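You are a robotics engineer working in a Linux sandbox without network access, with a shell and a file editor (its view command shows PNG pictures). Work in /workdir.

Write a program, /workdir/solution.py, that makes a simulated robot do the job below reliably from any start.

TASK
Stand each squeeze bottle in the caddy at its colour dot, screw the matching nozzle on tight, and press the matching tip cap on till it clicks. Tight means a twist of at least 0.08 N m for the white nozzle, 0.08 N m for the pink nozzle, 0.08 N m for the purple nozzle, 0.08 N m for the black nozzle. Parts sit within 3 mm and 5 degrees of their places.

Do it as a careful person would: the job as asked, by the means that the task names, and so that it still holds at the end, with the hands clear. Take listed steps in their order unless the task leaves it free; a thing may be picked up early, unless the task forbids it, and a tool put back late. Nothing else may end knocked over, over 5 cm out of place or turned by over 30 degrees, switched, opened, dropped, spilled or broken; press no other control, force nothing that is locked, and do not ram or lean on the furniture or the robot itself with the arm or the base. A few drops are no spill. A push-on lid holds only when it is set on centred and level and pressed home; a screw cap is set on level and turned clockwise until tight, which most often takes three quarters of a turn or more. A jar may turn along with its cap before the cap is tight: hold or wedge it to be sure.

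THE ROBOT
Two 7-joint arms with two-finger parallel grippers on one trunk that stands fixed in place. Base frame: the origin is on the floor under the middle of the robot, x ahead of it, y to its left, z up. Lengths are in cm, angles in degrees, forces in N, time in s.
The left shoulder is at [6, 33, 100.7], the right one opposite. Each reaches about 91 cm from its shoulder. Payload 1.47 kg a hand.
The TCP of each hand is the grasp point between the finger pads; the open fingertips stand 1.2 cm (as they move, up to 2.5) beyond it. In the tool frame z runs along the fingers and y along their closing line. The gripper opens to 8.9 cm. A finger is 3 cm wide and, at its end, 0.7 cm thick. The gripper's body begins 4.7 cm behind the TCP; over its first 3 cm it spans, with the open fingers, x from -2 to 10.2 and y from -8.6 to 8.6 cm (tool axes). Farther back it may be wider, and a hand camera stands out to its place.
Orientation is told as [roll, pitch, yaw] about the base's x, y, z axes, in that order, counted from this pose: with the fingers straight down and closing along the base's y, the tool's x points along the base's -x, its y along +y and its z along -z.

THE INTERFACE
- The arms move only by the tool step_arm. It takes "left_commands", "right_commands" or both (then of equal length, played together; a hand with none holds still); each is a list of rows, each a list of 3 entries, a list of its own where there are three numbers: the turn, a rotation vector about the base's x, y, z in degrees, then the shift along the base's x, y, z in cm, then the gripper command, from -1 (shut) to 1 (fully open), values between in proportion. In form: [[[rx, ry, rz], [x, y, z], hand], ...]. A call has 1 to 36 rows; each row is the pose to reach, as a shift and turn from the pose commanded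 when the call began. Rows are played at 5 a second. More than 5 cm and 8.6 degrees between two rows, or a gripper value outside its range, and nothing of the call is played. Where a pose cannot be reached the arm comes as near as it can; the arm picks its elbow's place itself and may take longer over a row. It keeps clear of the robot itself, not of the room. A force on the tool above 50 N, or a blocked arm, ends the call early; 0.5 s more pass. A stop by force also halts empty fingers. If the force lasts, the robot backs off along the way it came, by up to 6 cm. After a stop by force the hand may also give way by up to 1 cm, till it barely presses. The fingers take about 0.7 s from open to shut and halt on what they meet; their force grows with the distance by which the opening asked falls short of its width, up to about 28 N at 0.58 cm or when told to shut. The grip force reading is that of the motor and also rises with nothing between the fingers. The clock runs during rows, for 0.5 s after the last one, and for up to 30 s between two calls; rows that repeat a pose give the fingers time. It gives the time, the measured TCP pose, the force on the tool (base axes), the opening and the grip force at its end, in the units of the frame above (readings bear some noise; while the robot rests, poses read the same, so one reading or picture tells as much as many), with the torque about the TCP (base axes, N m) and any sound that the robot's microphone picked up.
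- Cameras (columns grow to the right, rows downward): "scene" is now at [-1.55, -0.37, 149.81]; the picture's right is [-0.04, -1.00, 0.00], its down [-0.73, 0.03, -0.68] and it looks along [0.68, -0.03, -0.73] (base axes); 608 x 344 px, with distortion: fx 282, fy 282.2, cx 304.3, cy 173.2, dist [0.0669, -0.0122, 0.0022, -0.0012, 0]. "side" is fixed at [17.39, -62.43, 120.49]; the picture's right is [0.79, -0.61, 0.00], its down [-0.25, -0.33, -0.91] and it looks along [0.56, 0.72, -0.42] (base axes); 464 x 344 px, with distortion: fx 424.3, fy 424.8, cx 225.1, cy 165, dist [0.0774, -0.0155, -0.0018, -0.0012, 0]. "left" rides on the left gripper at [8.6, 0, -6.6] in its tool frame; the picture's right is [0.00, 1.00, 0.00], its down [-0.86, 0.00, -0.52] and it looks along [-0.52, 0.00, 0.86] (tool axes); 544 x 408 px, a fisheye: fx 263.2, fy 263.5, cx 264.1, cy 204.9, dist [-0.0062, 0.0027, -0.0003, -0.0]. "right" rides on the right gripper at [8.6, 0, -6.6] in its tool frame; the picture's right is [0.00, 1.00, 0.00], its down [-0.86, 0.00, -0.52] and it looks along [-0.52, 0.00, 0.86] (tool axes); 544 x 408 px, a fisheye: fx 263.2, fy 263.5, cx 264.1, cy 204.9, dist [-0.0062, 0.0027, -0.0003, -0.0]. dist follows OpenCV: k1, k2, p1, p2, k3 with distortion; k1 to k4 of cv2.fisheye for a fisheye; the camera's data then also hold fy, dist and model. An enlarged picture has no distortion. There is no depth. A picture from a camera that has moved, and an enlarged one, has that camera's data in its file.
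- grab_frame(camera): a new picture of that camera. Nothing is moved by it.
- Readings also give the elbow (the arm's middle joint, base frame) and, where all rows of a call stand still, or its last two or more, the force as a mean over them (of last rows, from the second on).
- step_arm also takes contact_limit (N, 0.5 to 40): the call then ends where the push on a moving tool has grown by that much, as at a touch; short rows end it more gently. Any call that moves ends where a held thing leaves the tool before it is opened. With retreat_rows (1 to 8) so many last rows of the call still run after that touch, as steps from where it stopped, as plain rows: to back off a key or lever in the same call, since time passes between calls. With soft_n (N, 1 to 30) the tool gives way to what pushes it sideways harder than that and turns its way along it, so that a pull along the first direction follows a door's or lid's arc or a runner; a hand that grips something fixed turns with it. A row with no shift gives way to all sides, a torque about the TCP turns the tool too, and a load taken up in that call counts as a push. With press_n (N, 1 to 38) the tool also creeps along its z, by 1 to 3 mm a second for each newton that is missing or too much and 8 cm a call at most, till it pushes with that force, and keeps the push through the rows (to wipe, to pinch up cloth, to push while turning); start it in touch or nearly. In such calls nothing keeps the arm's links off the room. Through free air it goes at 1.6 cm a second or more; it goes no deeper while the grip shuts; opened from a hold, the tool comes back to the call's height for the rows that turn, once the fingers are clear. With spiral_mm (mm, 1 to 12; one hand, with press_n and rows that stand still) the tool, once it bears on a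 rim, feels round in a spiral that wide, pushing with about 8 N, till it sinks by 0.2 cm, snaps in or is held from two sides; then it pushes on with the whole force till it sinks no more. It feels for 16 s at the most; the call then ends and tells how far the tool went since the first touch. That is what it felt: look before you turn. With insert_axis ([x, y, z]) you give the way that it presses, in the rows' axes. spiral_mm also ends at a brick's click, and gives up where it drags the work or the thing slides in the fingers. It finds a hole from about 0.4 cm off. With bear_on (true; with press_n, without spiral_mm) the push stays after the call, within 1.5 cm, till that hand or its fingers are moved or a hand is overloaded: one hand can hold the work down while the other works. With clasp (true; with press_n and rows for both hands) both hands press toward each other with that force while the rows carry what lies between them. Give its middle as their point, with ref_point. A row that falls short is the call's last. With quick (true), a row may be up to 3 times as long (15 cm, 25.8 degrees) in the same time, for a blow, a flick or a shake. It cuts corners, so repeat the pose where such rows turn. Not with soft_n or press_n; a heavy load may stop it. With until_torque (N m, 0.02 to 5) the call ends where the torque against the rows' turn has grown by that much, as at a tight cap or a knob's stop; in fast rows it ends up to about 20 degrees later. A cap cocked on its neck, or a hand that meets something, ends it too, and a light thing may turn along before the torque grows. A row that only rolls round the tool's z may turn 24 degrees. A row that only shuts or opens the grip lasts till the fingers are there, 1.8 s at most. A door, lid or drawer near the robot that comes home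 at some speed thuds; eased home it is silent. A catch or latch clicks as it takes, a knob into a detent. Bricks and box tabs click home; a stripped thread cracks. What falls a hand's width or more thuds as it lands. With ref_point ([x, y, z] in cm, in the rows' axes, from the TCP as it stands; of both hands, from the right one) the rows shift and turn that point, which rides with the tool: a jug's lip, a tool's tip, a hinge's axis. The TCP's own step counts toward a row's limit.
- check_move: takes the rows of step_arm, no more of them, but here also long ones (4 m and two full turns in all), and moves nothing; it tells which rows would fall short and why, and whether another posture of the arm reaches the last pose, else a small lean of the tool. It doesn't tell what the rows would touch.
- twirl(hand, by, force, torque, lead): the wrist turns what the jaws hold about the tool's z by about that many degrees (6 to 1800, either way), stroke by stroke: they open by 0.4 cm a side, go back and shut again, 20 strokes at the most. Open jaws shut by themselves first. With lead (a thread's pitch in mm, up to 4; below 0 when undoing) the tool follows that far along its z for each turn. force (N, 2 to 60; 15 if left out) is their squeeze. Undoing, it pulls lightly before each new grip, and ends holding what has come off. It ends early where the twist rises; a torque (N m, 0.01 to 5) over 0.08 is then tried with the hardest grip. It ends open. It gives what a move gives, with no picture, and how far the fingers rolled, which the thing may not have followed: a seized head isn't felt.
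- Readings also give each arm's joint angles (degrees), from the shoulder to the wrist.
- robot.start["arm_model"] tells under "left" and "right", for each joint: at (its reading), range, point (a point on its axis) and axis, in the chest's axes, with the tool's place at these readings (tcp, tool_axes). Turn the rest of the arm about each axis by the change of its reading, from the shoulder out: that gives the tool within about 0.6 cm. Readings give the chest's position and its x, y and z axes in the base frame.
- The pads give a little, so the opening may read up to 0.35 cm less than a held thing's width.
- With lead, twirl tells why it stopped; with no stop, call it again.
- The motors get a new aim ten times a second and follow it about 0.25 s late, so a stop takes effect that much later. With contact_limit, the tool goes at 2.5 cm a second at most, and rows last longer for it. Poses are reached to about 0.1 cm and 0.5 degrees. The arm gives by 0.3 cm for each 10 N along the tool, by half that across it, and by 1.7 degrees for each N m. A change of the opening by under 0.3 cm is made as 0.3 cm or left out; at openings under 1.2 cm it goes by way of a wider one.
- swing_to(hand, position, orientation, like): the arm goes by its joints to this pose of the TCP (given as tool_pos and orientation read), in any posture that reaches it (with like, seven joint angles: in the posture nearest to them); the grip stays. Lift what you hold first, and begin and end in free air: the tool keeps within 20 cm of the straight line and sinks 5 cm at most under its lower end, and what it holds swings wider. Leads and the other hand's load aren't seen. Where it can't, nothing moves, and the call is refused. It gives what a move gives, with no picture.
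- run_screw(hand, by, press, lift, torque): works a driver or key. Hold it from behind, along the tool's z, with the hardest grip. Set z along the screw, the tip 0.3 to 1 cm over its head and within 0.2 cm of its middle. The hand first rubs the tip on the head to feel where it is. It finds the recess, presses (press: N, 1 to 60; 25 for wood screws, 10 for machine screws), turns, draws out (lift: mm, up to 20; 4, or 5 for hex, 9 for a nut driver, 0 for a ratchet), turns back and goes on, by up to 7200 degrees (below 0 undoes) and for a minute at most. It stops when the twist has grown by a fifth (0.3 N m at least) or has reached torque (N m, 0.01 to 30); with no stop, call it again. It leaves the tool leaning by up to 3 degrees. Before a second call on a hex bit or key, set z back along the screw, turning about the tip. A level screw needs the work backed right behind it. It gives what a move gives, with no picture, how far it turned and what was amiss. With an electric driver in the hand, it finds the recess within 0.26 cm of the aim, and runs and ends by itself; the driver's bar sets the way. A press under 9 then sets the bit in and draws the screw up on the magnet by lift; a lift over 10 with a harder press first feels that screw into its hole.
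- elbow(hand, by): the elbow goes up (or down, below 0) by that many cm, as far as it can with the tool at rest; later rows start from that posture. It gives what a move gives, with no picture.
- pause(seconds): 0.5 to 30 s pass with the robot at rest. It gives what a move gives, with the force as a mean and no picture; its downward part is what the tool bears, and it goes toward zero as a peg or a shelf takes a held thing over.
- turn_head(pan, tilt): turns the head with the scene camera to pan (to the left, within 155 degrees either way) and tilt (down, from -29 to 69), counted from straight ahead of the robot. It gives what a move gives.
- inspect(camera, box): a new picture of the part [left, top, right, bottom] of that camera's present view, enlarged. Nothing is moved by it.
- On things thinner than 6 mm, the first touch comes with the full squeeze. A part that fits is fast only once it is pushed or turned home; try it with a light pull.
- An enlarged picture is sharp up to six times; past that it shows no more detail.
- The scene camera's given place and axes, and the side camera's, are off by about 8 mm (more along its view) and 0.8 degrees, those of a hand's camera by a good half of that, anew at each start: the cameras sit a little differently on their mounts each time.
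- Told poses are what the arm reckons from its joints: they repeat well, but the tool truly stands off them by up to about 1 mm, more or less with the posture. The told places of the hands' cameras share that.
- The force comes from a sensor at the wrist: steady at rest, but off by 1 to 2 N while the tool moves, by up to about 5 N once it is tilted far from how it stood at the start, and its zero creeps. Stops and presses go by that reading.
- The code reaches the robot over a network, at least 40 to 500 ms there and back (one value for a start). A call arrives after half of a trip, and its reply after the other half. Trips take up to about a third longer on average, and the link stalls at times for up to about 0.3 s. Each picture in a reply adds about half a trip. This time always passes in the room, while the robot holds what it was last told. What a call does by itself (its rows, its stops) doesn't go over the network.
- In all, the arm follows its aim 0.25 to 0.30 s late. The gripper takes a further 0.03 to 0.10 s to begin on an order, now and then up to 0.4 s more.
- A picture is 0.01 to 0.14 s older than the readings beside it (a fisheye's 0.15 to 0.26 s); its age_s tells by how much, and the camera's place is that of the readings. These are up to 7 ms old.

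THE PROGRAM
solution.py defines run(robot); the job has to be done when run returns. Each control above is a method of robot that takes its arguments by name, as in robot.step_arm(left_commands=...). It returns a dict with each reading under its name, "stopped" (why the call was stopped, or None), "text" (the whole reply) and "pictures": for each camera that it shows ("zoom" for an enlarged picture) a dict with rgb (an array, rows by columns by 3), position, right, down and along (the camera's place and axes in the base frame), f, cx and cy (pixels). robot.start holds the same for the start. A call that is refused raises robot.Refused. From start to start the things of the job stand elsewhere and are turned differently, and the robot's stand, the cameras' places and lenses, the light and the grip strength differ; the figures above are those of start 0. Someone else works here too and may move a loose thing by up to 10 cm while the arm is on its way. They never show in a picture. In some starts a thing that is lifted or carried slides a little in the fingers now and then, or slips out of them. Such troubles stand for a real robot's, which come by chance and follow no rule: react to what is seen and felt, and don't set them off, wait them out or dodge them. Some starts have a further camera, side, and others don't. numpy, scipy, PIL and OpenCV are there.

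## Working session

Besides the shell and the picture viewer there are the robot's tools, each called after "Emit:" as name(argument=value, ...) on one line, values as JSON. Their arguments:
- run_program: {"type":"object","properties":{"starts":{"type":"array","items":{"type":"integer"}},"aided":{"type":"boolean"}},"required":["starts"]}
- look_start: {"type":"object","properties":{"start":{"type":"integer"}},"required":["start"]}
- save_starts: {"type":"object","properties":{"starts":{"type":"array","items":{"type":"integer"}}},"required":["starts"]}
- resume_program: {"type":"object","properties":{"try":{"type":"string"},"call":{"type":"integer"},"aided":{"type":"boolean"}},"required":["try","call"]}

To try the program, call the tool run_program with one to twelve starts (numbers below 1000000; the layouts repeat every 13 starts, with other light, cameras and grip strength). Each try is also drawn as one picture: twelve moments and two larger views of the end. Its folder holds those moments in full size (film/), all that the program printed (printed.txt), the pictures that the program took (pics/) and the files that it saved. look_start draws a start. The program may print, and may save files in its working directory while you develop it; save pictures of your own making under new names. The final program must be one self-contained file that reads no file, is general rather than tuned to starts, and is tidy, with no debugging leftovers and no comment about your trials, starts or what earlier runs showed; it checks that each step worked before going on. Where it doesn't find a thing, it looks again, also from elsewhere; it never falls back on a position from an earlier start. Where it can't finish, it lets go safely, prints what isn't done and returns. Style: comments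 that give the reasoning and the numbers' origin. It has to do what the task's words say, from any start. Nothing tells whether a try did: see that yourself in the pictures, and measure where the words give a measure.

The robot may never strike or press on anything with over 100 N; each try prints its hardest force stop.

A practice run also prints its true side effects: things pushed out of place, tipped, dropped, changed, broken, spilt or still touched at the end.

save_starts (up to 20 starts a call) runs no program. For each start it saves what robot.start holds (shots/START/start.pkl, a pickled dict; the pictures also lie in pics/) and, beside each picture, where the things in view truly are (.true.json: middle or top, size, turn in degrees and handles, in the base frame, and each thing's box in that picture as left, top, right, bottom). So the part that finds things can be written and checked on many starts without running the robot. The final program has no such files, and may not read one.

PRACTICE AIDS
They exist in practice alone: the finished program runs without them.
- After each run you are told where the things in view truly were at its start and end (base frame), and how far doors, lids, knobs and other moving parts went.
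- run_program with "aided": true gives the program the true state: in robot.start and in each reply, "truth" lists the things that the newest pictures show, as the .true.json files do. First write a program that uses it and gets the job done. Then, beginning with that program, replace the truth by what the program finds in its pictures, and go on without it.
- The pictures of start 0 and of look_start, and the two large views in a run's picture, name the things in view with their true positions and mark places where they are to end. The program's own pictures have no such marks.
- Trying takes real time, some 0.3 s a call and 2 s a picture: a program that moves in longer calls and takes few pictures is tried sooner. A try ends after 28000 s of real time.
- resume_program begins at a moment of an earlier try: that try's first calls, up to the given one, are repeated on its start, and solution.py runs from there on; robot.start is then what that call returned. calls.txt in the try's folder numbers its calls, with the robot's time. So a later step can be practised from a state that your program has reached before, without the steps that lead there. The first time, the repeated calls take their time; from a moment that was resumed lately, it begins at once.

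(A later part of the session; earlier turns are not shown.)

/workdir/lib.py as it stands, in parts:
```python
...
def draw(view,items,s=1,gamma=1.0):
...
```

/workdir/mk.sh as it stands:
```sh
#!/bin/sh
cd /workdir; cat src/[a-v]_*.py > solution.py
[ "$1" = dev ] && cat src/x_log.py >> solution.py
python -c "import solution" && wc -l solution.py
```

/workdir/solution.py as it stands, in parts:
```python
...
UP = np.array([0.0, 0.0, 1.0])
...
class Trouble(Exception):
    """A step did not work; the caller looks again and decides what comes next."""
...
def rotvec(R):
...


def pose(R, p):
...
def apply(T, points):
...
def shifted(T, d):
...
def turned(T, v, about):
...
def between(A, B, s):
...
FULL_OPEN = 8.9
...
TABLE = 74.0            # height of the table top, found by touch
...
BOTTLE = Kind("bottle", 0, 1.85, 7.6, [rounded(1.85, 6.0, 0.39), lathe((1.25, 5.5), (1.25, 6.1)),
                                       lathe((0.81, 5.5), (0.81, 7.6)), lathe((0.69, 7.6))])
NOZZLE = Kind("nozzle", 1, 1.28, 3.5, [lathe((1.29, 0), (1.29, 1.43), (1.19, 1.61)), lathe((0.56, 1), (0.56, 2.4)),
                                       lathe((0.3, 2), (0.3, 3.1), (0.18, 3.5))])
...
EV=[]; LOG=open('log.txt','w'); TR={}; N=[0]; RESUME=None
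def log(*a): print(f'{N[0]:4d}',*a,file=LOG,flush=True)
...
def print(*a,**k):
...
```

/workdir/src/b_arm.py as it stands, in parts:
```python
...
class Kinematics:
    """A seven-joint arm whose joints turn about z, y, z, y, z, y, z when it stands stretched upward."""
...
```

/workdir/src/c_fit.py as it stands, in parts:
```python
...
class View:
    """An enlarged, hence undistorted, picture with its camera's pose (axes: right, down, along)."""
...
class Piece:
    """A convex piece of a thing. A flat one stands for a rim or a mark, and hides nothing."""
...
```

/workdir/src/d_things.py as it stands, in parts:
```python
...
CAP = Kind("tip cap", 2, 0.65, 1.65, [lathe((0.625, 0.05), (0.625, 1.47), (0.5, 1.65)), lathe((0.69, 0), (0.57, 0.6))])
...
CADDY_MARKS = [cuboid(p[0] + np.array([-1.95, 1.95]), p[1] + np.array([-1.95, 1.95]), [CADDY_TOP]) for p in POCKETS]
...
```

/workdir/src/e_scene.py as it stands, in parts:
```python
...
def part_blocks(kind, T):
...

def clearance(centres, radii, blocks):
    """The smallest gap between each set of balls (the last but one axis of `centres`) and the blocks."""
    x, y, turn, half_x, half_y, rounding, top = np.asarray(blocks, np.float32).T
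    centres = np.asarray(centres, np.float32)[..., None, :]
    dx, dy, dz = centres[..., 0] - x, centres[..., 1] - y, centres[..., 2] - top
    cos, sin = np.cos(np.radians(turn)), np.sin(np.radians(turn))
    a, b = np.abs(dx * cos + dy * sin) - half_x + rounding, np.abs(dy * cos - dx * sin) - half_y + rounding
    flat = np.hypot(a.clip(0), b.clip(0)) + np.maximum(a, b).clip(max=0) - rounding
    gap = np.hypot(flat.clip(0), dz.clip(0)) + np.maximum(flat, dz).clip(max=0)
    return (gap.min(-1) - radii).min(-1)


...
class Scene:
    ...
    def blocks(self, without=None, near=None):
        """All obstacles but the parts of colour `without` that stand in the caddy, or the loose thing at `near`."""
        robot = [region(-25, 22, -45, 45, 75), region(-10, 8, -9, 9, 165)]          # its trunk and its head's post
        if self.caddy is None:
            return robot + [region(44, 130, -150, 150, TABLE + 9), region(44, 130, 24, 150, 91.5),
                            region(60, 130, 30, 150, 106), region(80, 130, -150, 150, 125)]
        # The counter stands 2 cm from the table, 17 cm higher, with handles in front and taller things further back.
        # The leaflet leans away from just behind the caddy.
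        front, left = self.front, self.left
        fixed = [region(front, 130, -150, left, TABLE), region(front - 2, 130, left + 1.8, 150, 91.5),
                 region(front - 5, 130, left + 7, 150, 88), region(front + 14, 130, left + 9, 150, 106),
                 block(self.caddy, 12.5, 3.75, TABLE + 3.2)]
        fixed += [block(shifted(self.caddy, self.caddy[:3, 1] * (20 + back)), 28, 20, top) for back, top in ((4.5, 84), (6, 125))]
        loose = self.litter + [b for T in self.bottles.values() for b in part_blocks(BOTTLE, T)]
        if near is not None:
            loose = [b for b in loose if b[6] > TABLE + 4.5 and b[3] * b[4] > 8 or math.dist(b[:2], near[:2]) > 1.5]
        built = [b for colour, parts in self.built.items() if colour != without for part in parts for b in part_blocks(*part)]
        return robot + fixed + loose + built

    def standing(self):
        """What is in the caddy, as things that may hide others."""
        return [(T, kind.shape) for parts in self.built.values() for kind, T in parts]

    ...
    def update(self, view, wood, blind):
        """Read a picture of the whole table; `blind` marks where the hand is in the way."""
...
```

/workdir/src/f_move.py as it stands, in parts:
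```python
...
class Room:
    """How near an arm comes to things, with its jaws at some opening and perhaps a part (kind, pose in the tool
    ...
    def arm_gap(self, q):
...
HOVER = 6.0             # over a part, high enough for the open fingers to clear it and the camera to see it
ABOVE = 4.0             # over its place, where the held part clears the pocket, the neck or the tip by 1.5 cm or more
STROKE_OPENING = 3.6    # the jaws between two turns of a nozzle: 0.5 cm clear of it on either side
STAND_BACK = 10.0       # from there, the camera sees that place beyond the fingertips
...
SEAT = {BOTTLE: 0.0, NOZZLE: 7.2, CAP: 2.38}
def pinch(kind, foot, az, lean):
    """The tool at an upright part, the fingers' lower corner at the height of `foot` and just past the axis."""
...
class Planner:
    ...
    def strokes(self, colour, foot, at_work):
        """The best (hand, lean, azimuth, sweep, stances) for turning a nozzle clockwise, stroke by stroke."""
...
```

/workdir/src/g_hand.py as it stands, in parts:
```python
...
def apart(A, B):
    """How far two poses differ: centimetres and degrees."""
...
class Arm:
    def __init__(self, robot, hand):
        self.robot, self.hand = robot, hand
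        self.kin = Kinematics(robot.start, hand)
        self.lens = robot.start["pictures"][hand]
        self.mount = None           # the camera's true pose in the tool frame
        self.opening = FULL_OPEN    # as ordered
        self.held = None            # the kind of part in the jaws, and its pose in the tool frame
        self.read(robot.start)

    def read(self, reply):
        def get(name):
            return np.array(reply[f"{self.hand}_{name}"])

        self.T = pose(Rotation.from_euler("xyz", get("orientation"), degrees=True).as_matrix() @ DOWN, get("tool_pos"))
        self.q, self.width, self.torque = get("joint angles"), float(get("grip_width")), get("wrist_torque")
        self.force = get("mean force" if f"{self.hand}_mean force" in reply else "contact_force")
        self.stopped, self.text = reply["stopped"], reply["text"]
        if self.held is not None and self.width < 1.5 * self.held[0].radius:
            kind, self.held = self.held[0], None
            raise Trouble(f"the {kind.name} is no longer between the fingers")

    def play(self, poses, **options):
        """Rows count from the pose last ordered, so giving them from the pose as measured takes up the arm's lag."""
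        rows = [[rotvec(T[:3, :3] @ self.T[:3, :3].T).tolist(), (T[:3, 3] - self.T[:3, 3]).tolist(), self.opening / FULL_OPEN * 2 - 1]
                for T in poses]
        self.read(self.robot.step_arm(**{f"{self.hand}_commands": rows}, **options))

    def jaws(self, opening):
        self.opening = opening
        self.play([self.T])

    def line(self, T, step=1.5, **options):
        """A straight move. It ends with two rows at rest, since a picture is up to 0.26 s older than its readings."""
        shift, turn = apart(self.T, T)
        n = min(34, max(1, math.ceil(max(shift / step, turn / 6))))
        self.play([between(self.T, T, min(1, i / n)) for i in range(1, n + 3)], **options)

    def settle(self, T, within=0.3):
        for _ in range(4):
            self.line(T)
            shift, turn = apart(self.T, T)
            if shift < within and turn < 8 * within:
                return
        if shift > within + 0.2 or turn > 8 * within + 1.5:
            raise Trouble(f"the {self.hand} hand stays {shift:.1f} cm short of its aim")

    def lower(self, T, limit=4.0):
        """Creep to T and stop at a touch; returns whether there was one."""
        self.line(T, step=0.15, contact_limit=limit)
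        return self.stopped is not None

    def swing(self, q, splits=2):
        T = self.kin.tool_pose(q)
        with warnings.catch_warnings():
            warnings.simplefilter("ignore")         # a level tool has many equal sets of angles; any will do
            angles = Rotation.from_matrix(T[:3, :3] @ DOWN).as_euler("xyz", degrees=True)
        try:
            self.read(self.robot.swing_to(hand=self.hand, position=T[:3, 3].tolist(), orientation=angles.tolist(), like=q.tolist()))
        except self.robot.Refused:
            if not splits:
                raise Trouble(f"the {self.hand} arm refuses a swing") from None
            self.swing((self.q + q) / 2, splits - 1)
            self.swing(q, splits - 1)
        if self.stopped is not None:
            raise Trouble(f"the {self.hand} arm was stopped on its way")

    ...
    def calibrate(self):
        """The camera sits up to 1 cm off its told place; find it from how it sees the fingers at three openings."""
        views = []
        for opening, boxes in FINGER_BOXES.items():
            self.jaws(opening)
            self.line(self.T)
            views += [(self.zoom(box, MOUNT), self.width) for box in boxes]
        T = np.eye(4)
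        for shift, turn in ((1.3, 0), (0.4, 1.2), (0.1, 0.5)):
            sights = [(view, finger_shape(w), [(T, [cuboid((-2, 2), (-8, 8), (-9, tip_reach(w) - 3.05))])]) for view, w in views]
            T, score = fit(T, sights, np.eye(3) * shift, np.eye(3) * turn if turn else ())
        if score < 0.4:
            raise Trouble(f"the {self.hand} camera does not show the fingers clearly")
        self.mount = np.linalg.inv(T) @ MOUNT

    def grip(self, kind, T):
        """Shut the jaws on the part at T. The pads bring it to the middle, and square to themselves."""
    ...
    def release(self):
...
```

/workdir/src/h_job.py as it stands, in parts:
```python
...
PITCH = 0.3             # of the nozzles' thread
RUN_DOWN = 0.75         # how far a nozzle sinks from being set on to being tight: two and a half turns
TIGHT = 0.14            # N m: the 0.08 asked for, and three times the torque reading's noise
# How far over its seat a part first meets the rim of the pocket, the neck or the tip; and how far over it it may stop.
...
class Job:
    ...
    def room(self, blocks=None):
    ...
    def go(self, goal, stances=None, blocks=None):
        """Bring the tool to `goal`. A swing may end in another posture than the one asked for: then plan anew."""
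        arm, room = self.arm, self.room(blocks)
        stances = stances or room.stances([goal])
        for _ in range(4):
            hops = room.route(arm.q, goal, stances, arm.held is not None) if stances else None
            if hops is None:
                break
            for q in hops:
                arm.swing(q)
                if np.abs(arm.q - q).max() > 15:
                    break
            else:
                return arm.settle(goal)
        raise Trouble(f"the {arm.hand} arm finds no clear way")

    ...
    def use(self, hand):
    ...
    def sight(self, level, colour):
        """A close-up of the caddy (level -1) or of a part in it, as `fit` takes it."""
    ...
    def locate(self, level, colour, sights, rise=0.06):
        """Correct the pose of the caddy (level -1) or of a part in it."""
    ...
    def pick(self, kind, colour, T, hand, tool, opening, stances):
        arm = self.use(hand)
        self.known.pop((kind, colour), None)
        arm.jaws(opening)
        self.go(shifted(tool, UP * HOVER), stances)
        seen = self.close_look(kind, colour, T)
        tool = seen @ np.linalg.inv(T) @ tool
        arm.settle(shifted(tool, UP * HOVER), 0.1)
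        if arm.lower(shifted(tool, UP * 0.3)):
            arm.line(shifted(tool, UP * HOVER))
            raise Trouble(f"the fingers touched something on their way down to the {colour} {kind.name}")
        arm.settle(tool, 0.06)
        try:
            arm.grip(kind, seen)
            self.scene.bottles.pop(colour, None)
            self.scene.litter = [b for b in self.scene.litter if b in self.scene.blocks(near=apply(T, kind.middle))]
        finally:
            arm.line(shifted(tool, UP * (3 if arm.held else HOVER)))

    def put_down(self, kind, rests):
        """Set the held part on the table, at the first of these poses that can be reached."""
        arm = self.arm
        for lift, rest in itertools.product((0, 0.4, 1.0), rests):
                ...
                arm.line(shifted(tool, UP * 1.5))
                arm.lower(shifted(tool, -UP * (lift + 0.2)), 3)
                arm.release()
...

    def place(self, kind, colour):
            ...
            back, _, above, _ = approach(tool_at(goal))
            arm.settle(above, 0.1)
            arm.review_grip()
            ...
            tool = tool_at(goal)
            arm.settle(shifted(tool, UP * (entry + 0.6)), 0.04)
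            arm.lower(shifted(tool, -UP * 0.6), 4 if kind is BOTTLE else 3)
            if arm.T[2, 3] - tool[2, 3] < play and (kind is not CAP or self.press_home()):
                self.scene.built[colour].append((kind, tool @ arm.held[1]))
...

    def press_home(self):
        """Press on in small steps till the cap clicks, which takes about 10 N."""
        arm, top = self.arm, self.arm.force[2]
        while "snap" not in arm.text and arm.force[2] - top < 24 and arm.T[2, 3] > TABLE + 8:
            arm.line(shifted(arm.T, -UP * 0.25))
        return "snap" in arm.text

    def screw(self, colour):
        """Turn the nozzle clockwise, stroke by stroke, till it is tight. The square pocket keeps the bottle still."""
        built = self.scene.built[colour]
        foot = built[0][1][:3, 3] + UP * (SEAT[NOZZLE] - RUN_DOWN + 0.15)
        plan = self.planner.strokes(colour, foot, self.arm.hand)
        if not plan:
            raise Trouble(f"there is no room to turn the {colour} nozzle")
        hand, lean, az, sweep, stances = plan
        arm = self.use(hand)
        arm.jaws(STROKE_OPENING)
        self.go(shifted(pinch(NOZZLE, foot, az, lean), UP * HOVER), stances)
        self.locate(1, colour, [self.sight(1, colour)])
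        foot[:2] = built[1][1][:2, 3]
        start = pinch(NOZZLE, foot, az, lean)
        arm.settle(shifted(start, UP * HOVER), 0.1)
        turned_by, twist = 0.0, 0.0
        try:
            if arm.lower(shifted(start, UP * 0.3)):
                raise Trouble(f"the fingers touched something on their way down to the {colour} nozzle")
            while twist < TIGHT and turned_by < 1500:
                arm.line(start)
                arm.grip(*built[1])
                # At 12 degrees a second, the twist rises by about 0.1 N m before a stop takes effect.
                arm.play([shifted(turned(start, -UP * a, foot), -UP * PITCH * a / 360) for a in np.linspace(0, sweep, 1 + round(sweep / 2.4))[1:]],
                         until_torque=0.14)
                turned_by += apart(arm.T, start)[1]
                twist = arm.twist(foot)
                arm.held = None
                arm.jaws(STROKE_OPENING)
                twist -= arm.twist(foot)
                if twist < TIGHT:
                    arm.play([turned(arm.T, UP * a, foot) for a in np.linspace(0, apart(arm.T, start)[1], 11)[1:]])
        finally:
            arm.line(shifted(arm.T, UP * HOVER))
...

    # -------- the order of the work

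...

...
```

```bash
cd /workdir && grep -m1 "as much as was asked" runs/015_start0/log.txt | cut -c100-400; stat -c '%y %n' runs/013_start*/printed.txt runs/013_start*/solution.py runs/013_start*/data.pkl| cut -c12-19,36-; tail -n1 runs/013_start*/calls.txt | grep swing; python - <<'E'
s=open('/workdir/src/g_hand.py').read()
s=s.replace("""        self.read(robot.start)

    def read(self, reply):
""","""        self.read(robot.start)

    def read(self, reply, aim=None):
""")
s=s.replace("""        self.stopped, self.text = reply["stopped"], reply["text"]
""","""        self.stopped, self.text = reply["stopped"], reply["text"]
        # Rows count from the pose last ordered. A stop resets that; else the arm ends within a millimetre of it, by
        # chance on either side, so only a little of the difference is taken up.
        self.aim = self.T if aim is None or self.stopped else between(aim, self.T, 0.25)
""")
a=s.index("    def play("); b=s.index("    def swing(")
s=s[:a]+'''    def play(self, poses, **options):
        rows = [[rotvec(T[:3, :3] @ self.aim[:3, :3].T).tolist(), (T[:3, 3] - self.aim[:3, 3]).tolist(), self.opening / FULL_OPEN * 2 - 1]
                for T in poses]
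        self.read(self.robot.step_arm(**{f"{self.hand}_commands": rows}, **options), poses[-1])

    def jaws(self, opening):
        self.opening = opening
        self.play([self.aim])

    def line(self, T, step=1.5, **options):
        """A straight move. It ends with two rows at rest, since a picture is up to 0.26 s older than its readings."""
        shift, turn = apart(self.aim, T)
        n = min(34, max(1, math.ceil(max(shift / step, turn / 6))))
        self.play([between(self.aim, T, min(1, i / n)) for i in range(1, n + 3)], **options)

    def reach(self, T):
        for _ in range(3):
            self.line(T)
            shift, turn = apart(self.T, T)
            if shift < 0.2 and turn < 1:
                return
        if shift > 0.4 or turn > 2.5:
            raise Trouble(f"the {self.hand} hand stays {shift:.1f} cm and {turn:.0f} degrees short of its aim")

    def touches(self, T, step):
        """Go toward T, but stop at a touch; 3.5 N is just over what the force reading is off by in motion."""
        self.line(T, step, contact_limit=3.5)
        return self.stopped is not None

'''+s[b:]
s=s.replace("orientation=angles.tolist(), like=q.tolist()))","orientation=angles.tolist(), like=q.tolist()), T)")
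s=s.replace("""            self.jaws(opening)
            self.line(self.T)
""","""            self.jaws(opening)
            self.line(self.aim)
""")
open('/workdir/src/g_hand.py','w').write(s)

s=open('/workdir/src/h_job.py').read()
s=s.replace("TIGHT = 0.14            # N m: the 0.08 asked for, and three times the torque reading's noise","TIGHT = 0.18            # N m: the 0.08 asked for, and five times the torque reading's noise")
s=s.replace("return arm.settle(goal)","return arm.reach(goal)")
a=s.index("        arm.settle(shifted(tool, UP * HOVER), 0.1)"); b=s.index("    def put_down(")
s=s[:a]+'''        arm.reach(shifted(tool, UP * HOVER))
        try:
            if arm.touches(tool, 0.4):
                raise Trouble(f"the fingers touched something on their way down to the {colour} {kind.name}")
            arm.grip(kind, seen)
            self.scene.take(colour, apply(T, kind.middle))
            arm.line(shifted(tool, UP * 3))
        except Trouble:
            arm.jaws(opening)
            arm.line(shifted(tool, UP * HOVER))
            raise

'''+s[b:]
s=s.replace("arm.lower(shifted(tool, -UP * (lift + 0.2)), 3)","arm.touches(shifted(tool, -UP * (lift + 0.2)), 0.15)")
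s=s.replace("arm.settle(above, 0.1)","arm.reach(above)")
s=s.replace("""            arm.settle(shifted(tool, UP * (entry + 0.6)), 0.04)
            arm.lower(shifted(tool, -UP * 0.6), 4 if kind is BOTTLE else 3)
""","""            arm.reach(shifted(tool, UP * (entry + 0.6)))
            arm.touches(shifted(tool, -UP * 0.6), 0.15)
""")
a=s.index("    def press_home("); b=s.index("    # -------- the order of the work")
s=s[:a]+'''    def press_home(self):
        """Press on in steps of about 3 N till the cap clicks, which takes some 10 N."""
        arm, touch = self.arm, self.arm.force[2]
        for _ in range(12):
            if "snap" in arm.text or arm.force[2] - touch > 24:
                break
            arm.line(shifted(arm.aim, -UP * 0.3))
        return "snap" in arm.text

    def screw(self, colour):
        """Turn the nozzle clockwise, stroke by stroke, till it is tight. The square pocket keeps the bottle still."""
        built = self.scene.built[colour]
        foot = built[0][1][:3, 3] + UP * (SEAT[NOZZLE] - RUN_DOWN + 0.15)
        plan = self.planner.strokes(colour, foot, self.arm.hand)
        if not plan:
            raise Trouble(f"there is no room to turn the {colour} nozzle")
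        hand, lean, az, sweep, stances = plan
        arm = self.use(hand)
        arm.jaws(STROKE_OPENING)
        self.go(shifted(pinch(NOZZLE, foot, az, lean), UP * HOVER), stances)
        self.locate(1, colour, [self.sight(1, colour)])
        foot[:2] = built[1][1][:2, 3]
        start = pinch(NOZZLE, foot, az, lean)
        arm.reach(shifted(start, UP * HOVER))
        try:
            if arm.touches(start, 0.4):
                raise Trouble(f"the fingers touched something on their way down to the {colour} nozzle")
            total, twist = self.run_down(built[1][1], start, foot, sweep)
        finally:
            arm.line(shifted(arm.aim, UP * HOVER))
        built[1] = NOZZLE, pose(built[1][1][:3, :3], foot - UP * 0.15)
        self.locate(1, colour, [self.sight(1, colour)])
        print(f"{colour} nozzle: turned by {total:.0f} degrees, to a twist of {twist:.2f} N m")
        self.tight.add(colour)

    def run_down(self, nozzle, start, foot, sweep):
        """Strokes from the pose `start` about the upright through `foot`; returns their sum and the twist reached."""
        def at(angle):
            return shifted(turned(start, -UP * angle, foot), -UP * PITCH * angle / 360)

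        arm, total, met = self.arm, 0.0, False
        for _ in range(round(1600 / sweep)):
            free = arm.twist(foot)
            arm.grip(NOZZLE, nozzle)
            if met:
                # A stop by torque lets the arm go slack, so the twist is measured at rest; it grows 0.03 N m a degree.
                for angle in np.arange(2, 24, 2):
                    arm.play([at(angle)])
                    if arm.twist(foot) - free > TIGHT + 0.03:
                        break
            else:
                # Slowly near the end, since a stop takes effect a quarter of a second late.
                rows = math.ceil(sweep / (6 if total < 700 else 3))
                arm.play([at(sweep * (i + 1) / rows) for i in range(rows)], until_torque=0.2)
            angle, twist, tested, met = apart(arm.T, start)[1], arm.twist(foot), met, arm.stopped is not None
            total += angle
            arm.release()
            twist -= arm.twist(foot)
            if twist > TIGHT:
                return total, twist
            met = met or twist > TIGHT / 2
            arm.play([at(a) for a in np.linspace(angle, 0, 2 + int(angle / 8))[1:]])
        raise Trouble(f"the nozzle does not come tight in {total:.0f} degrees")

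'''+s[b:]
s=s.replace("angle, twist, tested, met = apart(arm.T, start)[1], arm.twist(foot), met, arm.stopped is not None","angle, twist, met = apart(arm.T, start)[1], arm.twist(foot), arm.stopped is not None")
open('/workdir/src/h_job.py','w').write(s)

s=open('/workdir/src/e_scene.py').read()
s=s.replace("""        loose = self.litter + [b for T in self.bottles.values() for b in part_blocks(BOTTLE, T)]
        if near is not None:
            loose = [b for b in loose if b[6] > TABLE + 4.5 and b[3] * b[4] > 8 or math.dist(b[:2], near[:2]) > 1.5]
""","""        loose = [b for b in self.litter + [b for T in self.bottles.values() for b in part_blocks(BOTTLE, T)] if not is_at(b, near)]
""")
s=s.replace("""    def standing(self):""","""    def take(self, colour, spot):
        \"\"\"Note that the part at this spot has left the table.\"\"\"
        self.bottles = {c: T for c, T in self.bottles.items() if c != colour}
        self.litter = [b for b in self.litter if not is_at(b, spot)]

    def standing(self):""")
s=s.replace("""def clearance(""","""def is_at(b, spot):
    \"\"\"Whether this block stands for the part at that spot, and for nothing larger.\"\"\"
    return spot is not None and math.dist(b[:2], spot[:2]) < 1.5 and b[3] * b[4] < 8


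def clearance(""",1)
open('/workdir/src/e_scene.py','w').write(s)
s=open('/workdir/src/f_move.py').read()
s=s.replace("STROKE_OPENING = 3.6    # the jaws between two turns of a nozzle: 0.5 cm clear of it on either side","STROKE_OPENING = 3.5    # the jaws between two turns of a nozzle, nearly 0.5 cm clear of it on either side")
open('/workdir/src/f_move.py','w').write(s)
E
echo "1300 1500" > limit.txt; ./mk.sh dev
```

```text
pped in row 23 (right hand): the force on the tool changed by as much as was asked; the commanded pose now lies on the row's line, as far along as the tool got"]
17:31:31 runs/013_start0/printed.txt
17:31:23 runs/013_start1/printed.txt
17:31:24 runs/013_start2/printed.txt
17:31:22 runs/013_start3/printed.txt
17:31:32 runs/013_start4/printed.txt
17:31:23 runs/013_start5/printed.txt
17:31:13 runs/013_start0/solution.py
17:31:04 runs/013_start1/solution.py
17:31:04 runs/013_start2/solution.py
17:31:03 runs/013_start3/solution.py
17:31:13 runs/013_start4/solution.py
17:31:04 runs/013_start5/solution.py
17:31:31 runs/013_start0/data.pkl
17:31:23 runs/013_start1/data.pkl
17:31:24 runs/013_start2/data.pkl
17:31:22 runs/013_start3/data.pkl
17:31:32 runs/013_start4/data.pkl
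17:31:23 runs/013_start5/data.pkl
36 39.2 s swing_to
36 40.2 s swing_to
37 42.5 s swing_to
36 39.7 s swing_to
36 37.8 s swing_to
36 42.1 s swing_to
1544 solution.py
```

Emit:
run_program(starts=[1,2], aided=true)

```text
start 1: the program ran to its end; ended at 1238 s after 760 calls; force stops 0; side effects: none; picture: runs/016_start1/film.png
truly, at the start (base frame, cm): bottle caddy middle [79.2, 10.0, 75.6], turned -87.0 degrees; white squeeze bottle middle [56.7, -8.4, 77.8], turned 100.0 degrees; pink squeeze bottle middle [68.8, 25.6, 77.8], turned 0.0 degrees; purple squeeze bottle middle [67.5, -7.9, 77.8], turned 105.0 degrees; black squeeze bottle middle [53.9, 25.8, 77.8], turned 36.0 degrees; white nozzle middle [69.8, 2.7, 75.3], turned -133.0 degrees; white tip cap middle [59.1, 28.5, 74.7], turned 97.0 degrees; pink nozzle middle [59.5, 2.1, 75.3], turned -177.0 degrees; pink tip cap middle [59.7, 7.8, 74.7], turned -106.0 degrees; purple nozzle middle [66.4, 18.1, 75.3], turned 153.0 degrees; purple tip cap middle [54.8, -2.1, 74.7], turned 36.0 degrees; black nozzle middle [70.6, 10.2, 75.3], turned -60.0 degrees; black tip cap middle [57.3, 12.2, 74.7], turned -98.0 degrees; green dosing cup middle [54.2, -14.8, 76.0], turned 180.0 degrees; green dosing cup middle [54.2, -21.4, 76.0], turned 180.0 degrees; green dosing cup middle [54.2, -28.0, 76.0], turned 180.0 degrees
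truly, at the end (base frame, cm): bottle caddy middle [79.3, 10.0, 75.6], turned -87.0 degrees; white squeeze bottle middle [79.5, 19.0, 78.6], turned 90.0 degrees; pink squeeze bottle middle [79.8, 13.0, 78.6], turned 1.0 degrees; purple squeeze bottle middle [80.2, 7.0, 78.6], turned 91.0 degrees; black squeeze bottle middle [80.5, 1.0, 78.6], turned 1.0 degrees; white nozzle middle [79.5, 19.0, 83.0], turned 14.0 degrees; white tip cap middle [74.7, 8.4, 74.8], turned -67.0 degrees; pink nozzle middle [79.8, 13.0, 83.0], turned -2.0 degrees; pink tip cap middle [79.8, 13.0, 84.5], turned -162.0 degrees; purple nozzle middle [80.2, 7.0, 83.0], turned 0.0 degrees; purple tip cap middle [80.2, 7.0, 84.5], turned -178.0 degrees; black nozzle middle [80.5, 1.0, 83.0], turned 0.0 degrees; black tip cap middle [80.5, 1.0, 84.5], turned -178.0 degrees; label card middle [62.0, 58.0, 91.1], turned -90.0 degrees; green dosing cup middle [54.2, -41.2, 76.0], turned 180.0 degrees; green dosing cup middle [54.2, -34.6, 76.0], turned 180.0 degrees
truly, parts that move: top sink unit drawer slides from 0 (shut) to 475 (open) mm: 0 at the start, 0 to 0 on the way, 0 at the end
purple bottle: in place
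black bottle: in place
pink bottle: in place
white bottle: in place
purple nozzle: in place
purple nozzle: turned by 910 degrees, to a twist of 0.20 N m
black nozzle: in place
black nozzle: turned by 910 degrees, to a twist of 0.25 N m
pink nozzle: in place
pink nozzle: turned by 904 degrees, to a twist of 0.20 N m
white nozzle: in place
white nozzle: turned by 909 degrees, to a twist of 0.39 N m
black tip cap: in place
purple tip cap: in place
pink tip cap: in place
white tip cap: moved to where it can be taken
trouble: the tip cap is no longer between the fingers
trouble: no white tip cap is within reach
trouble: no white tip cap is within reach
trouble: no white tip cap is within reach
trouble: no white tip cap is within reach
white: NOT DONE: tip cap pressed on
pink: done
purple: done
black: done
760 calls, 809s real, cpu 50s

start 2: the program ran to its end; ended at 474 s after 341 calls; force stops 0; side effects: ps black nozzle is still touched; picture: runs/016_start2/film.png
truly, at the start (base frame, cm): bottle caddy middle [78.8, 9.7, 75.6], turned -86.0 degrees; white squeeze bottle middle [55.6, -3.1, 77.8], turned -63.0 degrees; pink squeeze bottle middle [77.2, 32.7, 77.8], turned -156.0 degrees; purple squeeze bottle middle [67.5, -0.4, 77.8], turned 13.0 degrees; black squeeze bottle middle [70.7, 34.3, 77.8], turned -16.0 degrees; white nozzle middle [70.7, 16.3, 75.3], turned 86.0 degrees; white tip cap middle [63.0, 15.2, 74.7], turned -4.0 degrees; pink nozzle middle [63.1, 5.1, 75.3], turned -90.0 degrees; pink tip cap middle [56.0, 20.8, 74.7], turned -3.0 degrees; purple nozzle middle [65.9, 26.1, 75.3], turned -170.0 degrees; purple tip cap middle [51.9, 12.0, 74.7], turned 56.0 degrees; black nozzle middle [70.0, 8.3, 75.3], turned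 16.0 degrees; black tip cap middle [52.9, 6.7, 74.7], turned -161.0 degrees; green dosing cup middle [54.2, -14.8, 76.0], turned 180.0 degrees; green dosing cup middle [54.2, -21.4, 76.0], turned 180.0 degrees; green dosing cup middle [54.2, -28.0, 76.0], turned 180.0 degrees
truly, at the end (base frame, cm): bottle caddy middle [79.1, 9.7, 75.6], turned -85.0 degrees; white squeeze bottle middle [79.0, 18.7, 78.6], turned 5.0 degrees; pink squeeze bottle middle [79.6, 12.7, 78.6], turned -175.0 degrees; purple squeeze bottle middle [80.1, 6.7, 78.6], turned -85.0 degrees; black squeeze bottle middle [30.2, 47.1, 105.1], turned 8.0 degrees; white nozzle middle [70.7, 16.3, 75.3], turned 86.0 degrees; white tip cap middle [63.0, 15.2, 74.7], turned -4.0 degrees; pink nozzle middle [63.1, 5.1, 75.3], turned -90.0 degrees; pink tip cap middle [56.0, 20.8, 74.7], turned -3.0 degrees; purple nozzle middle [65.9, 26.1, 75.3], turned -170.0 degrees; purple tip cap middle [51.9, 12.0, 74.7], turned 56.0 degrees; black nozzle middle [32.6, 47.9, 109.1], turned -177.0 degrees; black tip cap middle [52.9, 6.7, 74.7], turned -161.0 degrees; label card middle [62.0, 58.0, 91.1], turned -90.0 degrees; green dosing cup middle [54.2, -41.2, 76.0], turned 180.0 degrees; green dosing cup middle [54.2, -34.6, 76.0], turned 180.0 degrees
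truly, parts that move: top sink unit drawer slides from 0 (shut) to 475 (open) mm: 0 at the start, 0 to 0 on the way, 0 at the end
purple bottle: in place
pink bottle: in place
black bottle: in place
white bottle: in place
black nozzle: in place
giving up: row 1 steps farther than a row can; nothing moved
giving up: the left hand stays 0.9 cm and 1 degrees short of its aim
white: NOT DONE: nozzle screwed tight, tip cap pressed on
pink: NOT DONE: nozzle screwed tight, tip cap pressed on
purple: NOT DONE: nozzle screwed tight, tip cap pressed on
black: NOT DONE: nozzle screwed tight, tip cap pressed on
341 calls, 292s real, cpu 22s
```

```bash
cd /workdir && cat > lg.sh <<'E'
#!/bin/sh
# lg.sh RUN FROM TO : compact log
awk -v a=$2 -v b=$3 '$1>=a && $1<=b' /workdir/runs/$1/log.txt | sed 's/ F \[/F[/; s/   */ /g; s/(\(right\|left\) hand): the//; s/; the commanded.*//; s/{.until_torque.: /UT/; s/{.contact_limit.: /CL/; s/ squeeze//' | cut -c1-${4:-170}
E
chmod +x lg.sh; grep -n ">>>" runs/016_start1/log.txt | tail -14 | head -6; ./lg.sh 016_start1 690 745 | grep -v " sw l 0 .* dq [0-9] *$"; echo; ./lg.sh 016_start2 225 341 | grep -E "fit|==|>>>|stopped|UT|REF" | head -50
```

```text
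647: 593 >>> black tip cap: in place
685: 627 >>> purple tip cap: in place
730: 668 >>> pink tip cap: in place
757: 691 >>> white tip cap: moved to where it can be taken
788: 718 >>> trouble: the tip cap is no longer between the fingers
805: 732 >>> trouble: no white tip cap is within reach
 690 1157s st l 1 [59.07 3.01 76.65] w 2.12F[ 0.64 0.45 -0.21] Mz 0.02 
 691 1159s st l 7 [59.06 3.04 82.7 ] w 2.12F[ 0.51 0.49 -0.35] Mz 0.01 
 691 >>> white tip cap: moved to where it can be taken
 691 == survey 0
 694 1163s st l 3 [ 53.5 11.54 106.65] w 2.12F[ 0.58 0.46 -0.53] Mz 0.01 
 695 1165s st l 1 [ 53.5 11.55 106.66] w 8.88F[ 0.6 0.44 -0.5 ] Mz 0.0 
 696 fit find_caddy caddy 0.72 moved 0.12 0.1 bottle caddy err [ 0.09 0.16 -0.03] tilt 0.0/0 yaw 0.0
 697 rec 697 tip cap [59.62 3.38 74.66] 0.91 white tip cap err [0.05 0.1 0.05] tilt 90.0/90 yaw 0.2
 697 == pick tip cap white left
 698 1168s st l 1 [ 53.5 11.55 106.65] w 2.69F[ 0.61 0.45 -0.51] Mz 0.02 
 704 1177s st l 3 [59.16 3.32 82.66] w 2.69F[ 0.7 0.35 -0.27] Mz 0.01 
 705 fit close_look tip cap 0.84 moved 0.12 0.0 white tip cap err [-0.07 0.09 0.05] tilt 90.0/90 yaw 0.2
 706 1179s st l 3 [59.06 3.32 82.66] w 2.69F[ 0.82 0.15 -0.23] Mz 0.03 
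 707 1183s st l 18 [59.04 3.3 76.68] w 2.69F[ 0.76 0.35 -0.32] Mz 0.03 CL3.5} 
 708 1184s st l 1 [59.04 3.3 76.69] w 1.24F[ 0.75 0.35 -0.27] Mz 0.03 
 709 1186s st l 4 [59.03 3.26 79.65] w 1.24F[ 0.7 0.36 -0.29] Mz 0.02 
 709 == place tip cap white
 718 1199s sw l 0 [63.48 13.29 95.07] w 0.0F[ 0.7 0.6 -0.3] Mz -0.07 dq 0 ['heard: thud', 'stopped  held thing left the tool
 718 >>> trouble: the tip cap is no longer between the fingers
 718 == let_go
 718 == survey 9
 724 1210s st l 3 [ 53.53 20.48 106.63] w 0.0F[ 0.86 0.42 -0.49] Mz 0.01 
 725 1211s st l 1 [ 53.53 20.48 106.63] w 8.88F[ 0.85 0.43 -0.49] Mz 0.02 
 726 fit find_caddy caddy 0.71 moved 0.06 0.4 bottle caddy err [ 0.04 0.14 -0.03] tilt 0.0/0 yaw 0.4
 727 rec 727 tip cap [ 85.25 -40.5 74.66] 0.23 black tip cap err [ 3.77 -41.95 -9.85] tilt 90.0/0 yaw 25.7
 728 rec 728 tip cap [ 80.38 -44.62 74.66] 0.56 black tip cap err [ 0.06 -46.54 -9.85] tilt 90.0/0 yaw -16.3
 729 rec 729 tip cap [ 80.75 -43.25 74.66] 0.50 black tip cap err [ 0.31 -45.3 -9.85] tilt 90.0/0 yaw -14.9
 730 rec 730 tip cap [ 80.38 -48.25 74.66] 0.61 black tip cap err [ -0.15 -48.35 -9.85] tilt 90.0/0 yaw -6.1
 731 rec 731 tip cap [ 62.62 -44.12 74.66] 0.50 black tip cap err [-18.03 -44.19 -9.85] tilt 90.0/0 yaw 38.3
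 732 rec 732 tip cap [ 80.38 -46.75 74.66] 0.59 black tip cap err [ -0.13 -47.8 -9.85] tilt 90.0/0 yaw -7.2
 732 >>> trouble: no white tip cap is within reach
 732 == let_go
 732 == survey -9
 735 1219s st l 3 [ 53.5 2.54 106.69] w 8.88F[ 0.62 0.62 -0.45] Mz 0.0 
 736 1220s st l 1 [ 53.5 2.54 106.69] w 8.88F[ 0.61 0.59 -0.42] Mz 0.0 
 737 fit find_caddy caddy 0.69 moved 0.27 0.2 bottle caddy err [ 0.3 0.21 -0.03] tilt 0.0/0 yaw 0.6
 738 rec 738 tip cap [ 84.12 -41. 74.66] 0.23 black tip cap err [ 4.42 -41.89 -9.85] tilt 90.0/0 yaw 35.6
 739 rec 739 tip cap [ 85.5 -40.62 74.66] 0.18 black tip cap err [ 5.55 -41.65 -9.85] tilt 90.0/0 yaw 38.2
 740 rec 740 tip cap [ 80.5 -44.12 74.66] 0.50 black tip cap err [ 0.18 -46.04 -9.85] tilt 90.0/0 yaw -18.2
 741 rec 741 tip cap [ 72.38 -50. 74.66] 0.45 black tip cap err [ -7.64 -51.92 -9.85] tilt 90.0/0 yaw 13.8
 742 rec 742 tip cap [ 80.62 -46.5 74.66] 0.59 black tip cap err [ 0.02 -47.05 -9.85] tilt 90.0/0 yaw -7.0
 743 rec 743 tip cap [ 75.62 -43.12 74.66] 0.31 black tip cap err [ -5.17 -44.03 -9.85] tilt 90.0/0 yaw -3.7
 743 >>> trouble: no white tip cap is within reach
 743 == let_go
 743 == survey 0
 745 1226s st l 3 [ 53.53 11.54 106.67] w 8.88F[ 0.78 0.32 -0.37] Mz 0.01 

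 225 fit locate nozzle 0.70 moved 0.07 0.0 black nozzle err [-0.01 0.01 0.13] tilt 0.0/0 yaw -1.0
 229 330s st l 12 [80.21 1.14 85.48] w 2.55F[ 0.2 1.2 -0.6] Mz -0.1 UT0.2} ['the left forearm leant on something, up to 56 N', 'hardest press of base, trunk or arm so far
 247 350s st l 12 [80.06 1.17 84.91] w 2.6F[ 0.5 0.9 -1.2] Mz -0.09 UT0.2} ['the left forearm leant on something, up to 38 N', 'hardest press of base, trunk or arm so far
 265 372s st l 12 [80.07 1.28 84.37] w 2.52F[ 0.4 1.2 -1.1] Mz -0.1 UT0.2} ['the left forearm leant on something, up to 18 N', 'hardest press of base, trunk or arm so far
 283 393s st l 12 [80.2 1.28 84.97] w 2.6F[ 0.3 1.1 -0.8] Mz -0.08 UT0.2} ['the left forearm leant on something, up to 31 N', 'hardest press of base, trunk or arm so far:
 301 416s st l 12 [80.14 1.4 84.37] w 2.55F[1.9 1. 0.3] Mz -0.07 UT0.2} ['the left forearm leant on something, up to 15 N', 'hardest press of base, trunk or arm so far: 5
 319 441s st l 12 [80.23 1.23 84.78] w 2.55F[2.1 3.3 0.3] Mz -0.03 UT0.2} ['the left forearm leant on something, up to 26 N', 'hardest press of base, trunk or arm so far:
 323 step_arm REFUSED row 1 steps farther than a row can; nothing moved
 324 >>> giving up: row 1 steps farther than a row can; nothing moved
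 324 == let_go
 324 == put_down nozzle
 334 >>> giving up: the left hand stays 0.9 cm and 1 degrees short of its aim
 334 == park
 341 >>> white: NOT DONE: nozzle screwed tight, tip cap pressed on
 341 >>> pink: NOT DONE: nozzle screwed tight, tip cap pressed on
 341 >>> purple: NOT DONE: nozzle screwed tight, tip cap pressed on
 341 >>> black: NOT DONE: nozzle screwed tight, tip cap pressed on
 341 >>> 341 calls, 292s real, cpu 22s
```

View /workdir/runs/016_start1/film.png

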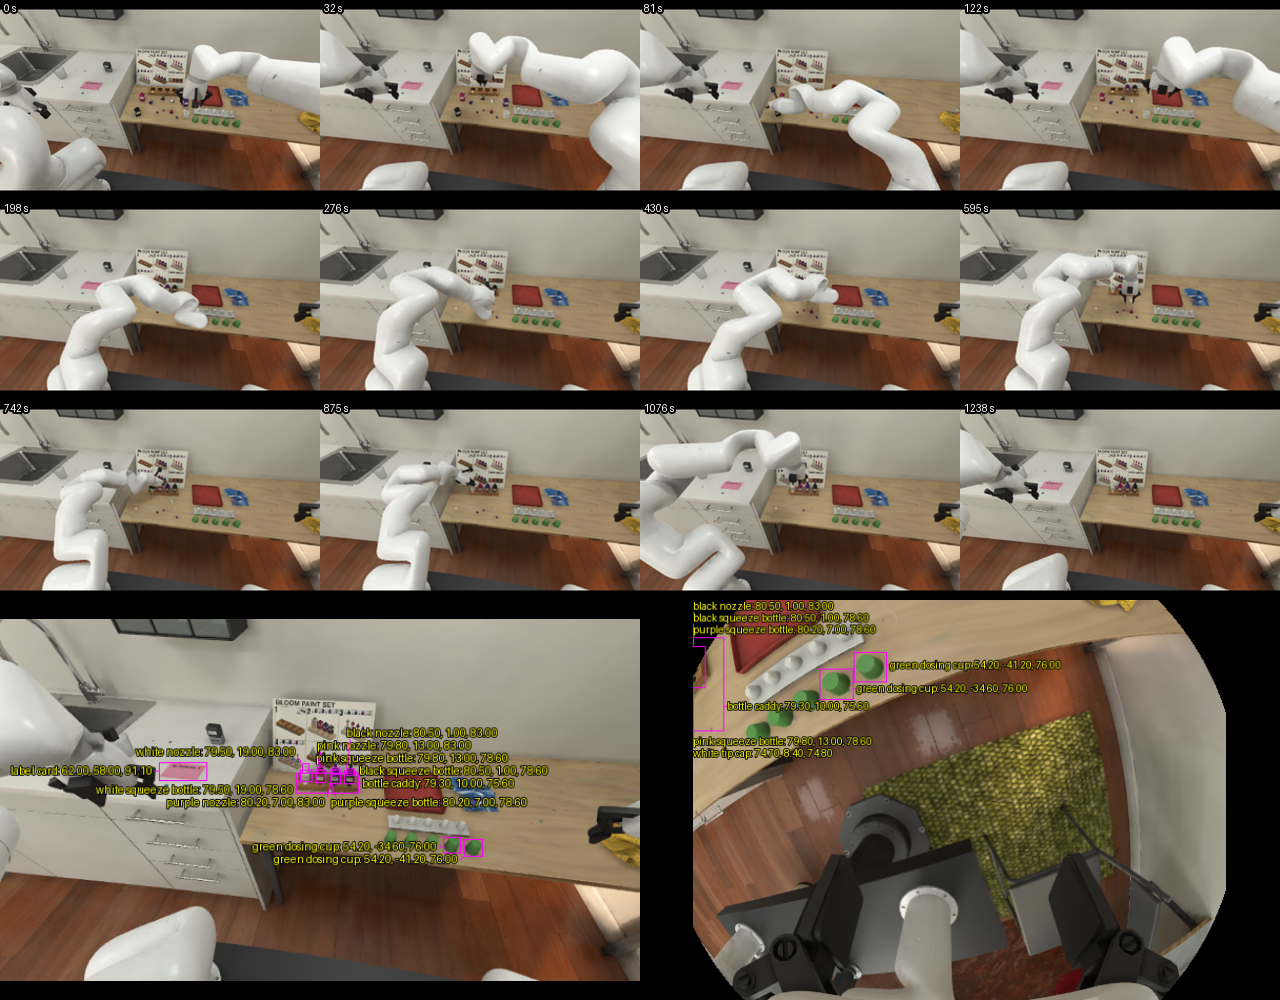

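```bash
cd /workdir && cat > ev.py <<'E'
exec(open('/workdir/lib.py').read())
def load(run):
    global EV,RUN,CALLS; RUN=run; EV=pickle.load(open(f'/workdir/runs/{run}/ev.pkl','rb')); CALLS={e[1]:e for e in EV if e[0]=='call'}; return EV
def state(n): return [e[3] for e in EV if e[0]=='state' and e[1]<=n][-1]
KINDS={k.name:k for k in (BOTTLE,NOZZLE,CAP)}
def scene_at(n):
    st=state(n); sc=Scene(); vars(sc).update(st['scene']); sc.built={c:[(KINDS[k],T) for k,T in p] for c,p in st['built'].items()}
    return sc,{h:Kinematics(st['start'],h) for h in ('left','right')},st
def view(n):
    e=[e for e in EV if e[0]=='view' and e[1]==n][0]; off=min(CALLS)-1 if False else 0
    f=f'/workdir/runs/{RUN}/pics/{n:03d}_zoom'; p=json.load(open(f+'.json')); p['rgb']=np.array(Image.open(f+'.png').convert('RGB'))
    v=View(p,e[2]); v.T,v.width,v.hand,v.truth=e[3:7]; v.n=n; return v
def qs(n,h): return np.array(CALLS[n][4][h+'_joint angles'])
def fits(a=0,b=1e9): return [e for e in EV if e[0]=='fit' and a<=e[1]<=b]
SH={'caddy':CADDY_MARKS,**{k:v.shape for k,v in KINDS.items()}}
def drawfit(e,s=1,gamma=.7):
    n,scr=e[7][-1]; return draw(view(n),[(e[5],SH[e[3]],[(a,[Piece(p) for p in ps]) for a,ps in scr])],s,gamma)
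E
python - <<'E'
exec(open('/workdir/ev.py').read())
load('016_start2'); sc,kins,st=scene_at(226); room=Room(kins['left'],sc.blocks(without='black'),3.5); print(sc.front,sc.left)
for n in list(range(222,236))+list(range(243,252))+[319,320,321,322]:
    c=CALLS[n]; r=c[4]
    if c[2]!='inspect': print(n,c[2][:4],qs(n,'left').round(),r['left_elbow'],room.arm_gap(qs(n,'left')[None]),r['left_tool_pos'],r['left_grip_width'],[l[:150] for l in r['text'].split('\n') if 'lean' in l or 'stopped' in l or 'reach' in l])
E
```

```text
48.0 37.5
222 swin [  -3.   52.   47.   89. -122.   51.  110.] [31.5, 30.51, 115.81] [15.25] [74.5, 0.32, 88.77] 3.4 []
223 swin [  -6.   66.   62.   69. -105.   52.   76.] [34.21, 31.3, 110.1] [11.5] [79.75, 0.75, 90.27] 3.4 []
224 step [  -6.   66.   62.   69. -105.   52.   76.] [34.2, 31.31, 110.21] [11.54] [79.71, 0.74, 90.31] 3.4 []
226 step [  -6.   66.   62.   69. -105.   52.   76.] [34.19, 31.21, 110.2] [11.54] [79.71, 0.74, 90.3] 3.4 []
227 step [  -4.   70.   57.   68. -109.   49.   80.] [34.81, 30.59, 107.89] [9.73] [79.74, 0.7, 84.24] 3.4 []
228 step [  -4.   70.   57.   68. -109.   49.   81.] [34.8, 30.69, 107.89] [9.73] [79.74, 0.7, 84.23] 2.55 []
229 step [-19.  84.  74.  67. -78.  29.  -2.] [35.39, 37.6, 102.1] [3.18] [80.21, 1.14, 85.48] 2.55 ['the left forearm leant on something, up to 56 N', 'stopped in row 10 (left hand): the arm was blocked; the commanded pose is now the measured one']
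230 step [-19.  84.  74.  67. -77.  29.  -2.] [35.39, 37.6, 102.1] [3.2] [80.25, 1.22, 85.49] 3.35 ['the left forearm leant on something, up to 5 N']
231 step [  -2.   68.   53.   68. -106.   46.   82.] [34.5, 30.09, 108.61] [10.68] [79.77, 0.78, 84.28] 3.35 []
232 step [  -2.   68.   53.   68. -106.   46.   82.] [34.5, 30.09, 108.61] [10.68] [79.76, 0.78, 84.26] 2.52 []
233 step [  -4.   68.   53.   69. -106.   44.   80.] [34.59, 30.51, 108.7] [10.52] [79.77, 0.82, 84.26] 2.52 []
234 step [  -4.   68.   53.   69. -106.   42.   78.] [34.61, 30.99, 108.7] [10.38] [79.77, 0.85, 84.25] 2.52 []
235 step [  -5.   68.   53.   70. -106.   40.   76.] [34.61, 31.49, 108.7] [10.27] [79.7, 0.8, 84.27] 2.52 []
243 step [ -12.   72.   57.   70. -101.   29.   56.] [34.99, 34.49, 107.1] [8.4] [79.8, 0.97, 84.22] 2.52 []
244 step [ -12.   72.   57.   70. -102.   29.   56.] [34.98, 34.4, 107.1] [8.4] [79.79, 0.95, 84.23] 3.35 []
245 step [  -2.   68.   52.   68. -106.   46.   81.] [34.5, 30.0, 108.79] [10.81] [79.75, 0.61, 84.35] 3.35 []
246 step [  -2.   68.   52.   68. -106.   46.   81.] [34.5, 30.0, 108.79] [10.81] [79.73, 0.62, 84.32] 2.6 []
247 step [-18.  84.  72.  67. -73.  28.  -7.] [35.4, 37.51, 102.1] [3.22] [80.06, 1.17, 84.91] 2.6 ['the left forearm leant on something, up to 38 N', 'stopped in row 10 (left hand): the arm was blocked (forearm on something outside); the commanded pose is now the measured one']
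248 step [-18.  84.  73.  67. -73.  28.  -7.] [35.4, 37.51, 102.1] [3.24] [80.16, 1.23, 84.96] 3.4 []
249 step [  -1.   66.   48.   68. -102.   43.   82.] [34.21, 29.4, 109.5] [11.78] [79.83, 0.82, 84.35] 3.4 []
250 step [  -1.   66.   48.   68. -102.   43.   82.] [34.2, 29.5, 109.5] [11.79] [79.82, 0.81, 84.35] 2.6 []
251 step [  -1.   66.   48.   68. -102.   42.   80.] [34.19, 29.7, 109.49] [11.69] [79.77, 0.76, 84.37] 2.6 []
319 step [-13.  87.  77.  52. -45.  43. -49.] [35.69, 34.61, 101.1] [2.9] [80.23, 1.23, 84.78] 2.55 ['the left forearm leant on something, up to 26 N']
320 step [-12.  87.  77.  51. -45.  44. -50.] [35.69, 34.19, 100.9] [2.85] [80.07, 1.01, 84.33] 3.35 ['the left forearm leant on something, up to 15 N']
321 step [-14.  86.  75.  56. -47.  40. -44.] [35.71, 35.22, 101.28] [3.04] [79.87, 0.72, 84.35] 3.4 ['the left forearm leant on something, up to 25 N', 'stopped in row 2 (left hand): the arm was blocked; the commanded pose is now the measured one']
322 step [-14.  86.  75.  56. -47.  39. -44.] [35.71, 35.22, 101.28] [3.03] [80.07, 0.92, 84.38] 2.6 []
```

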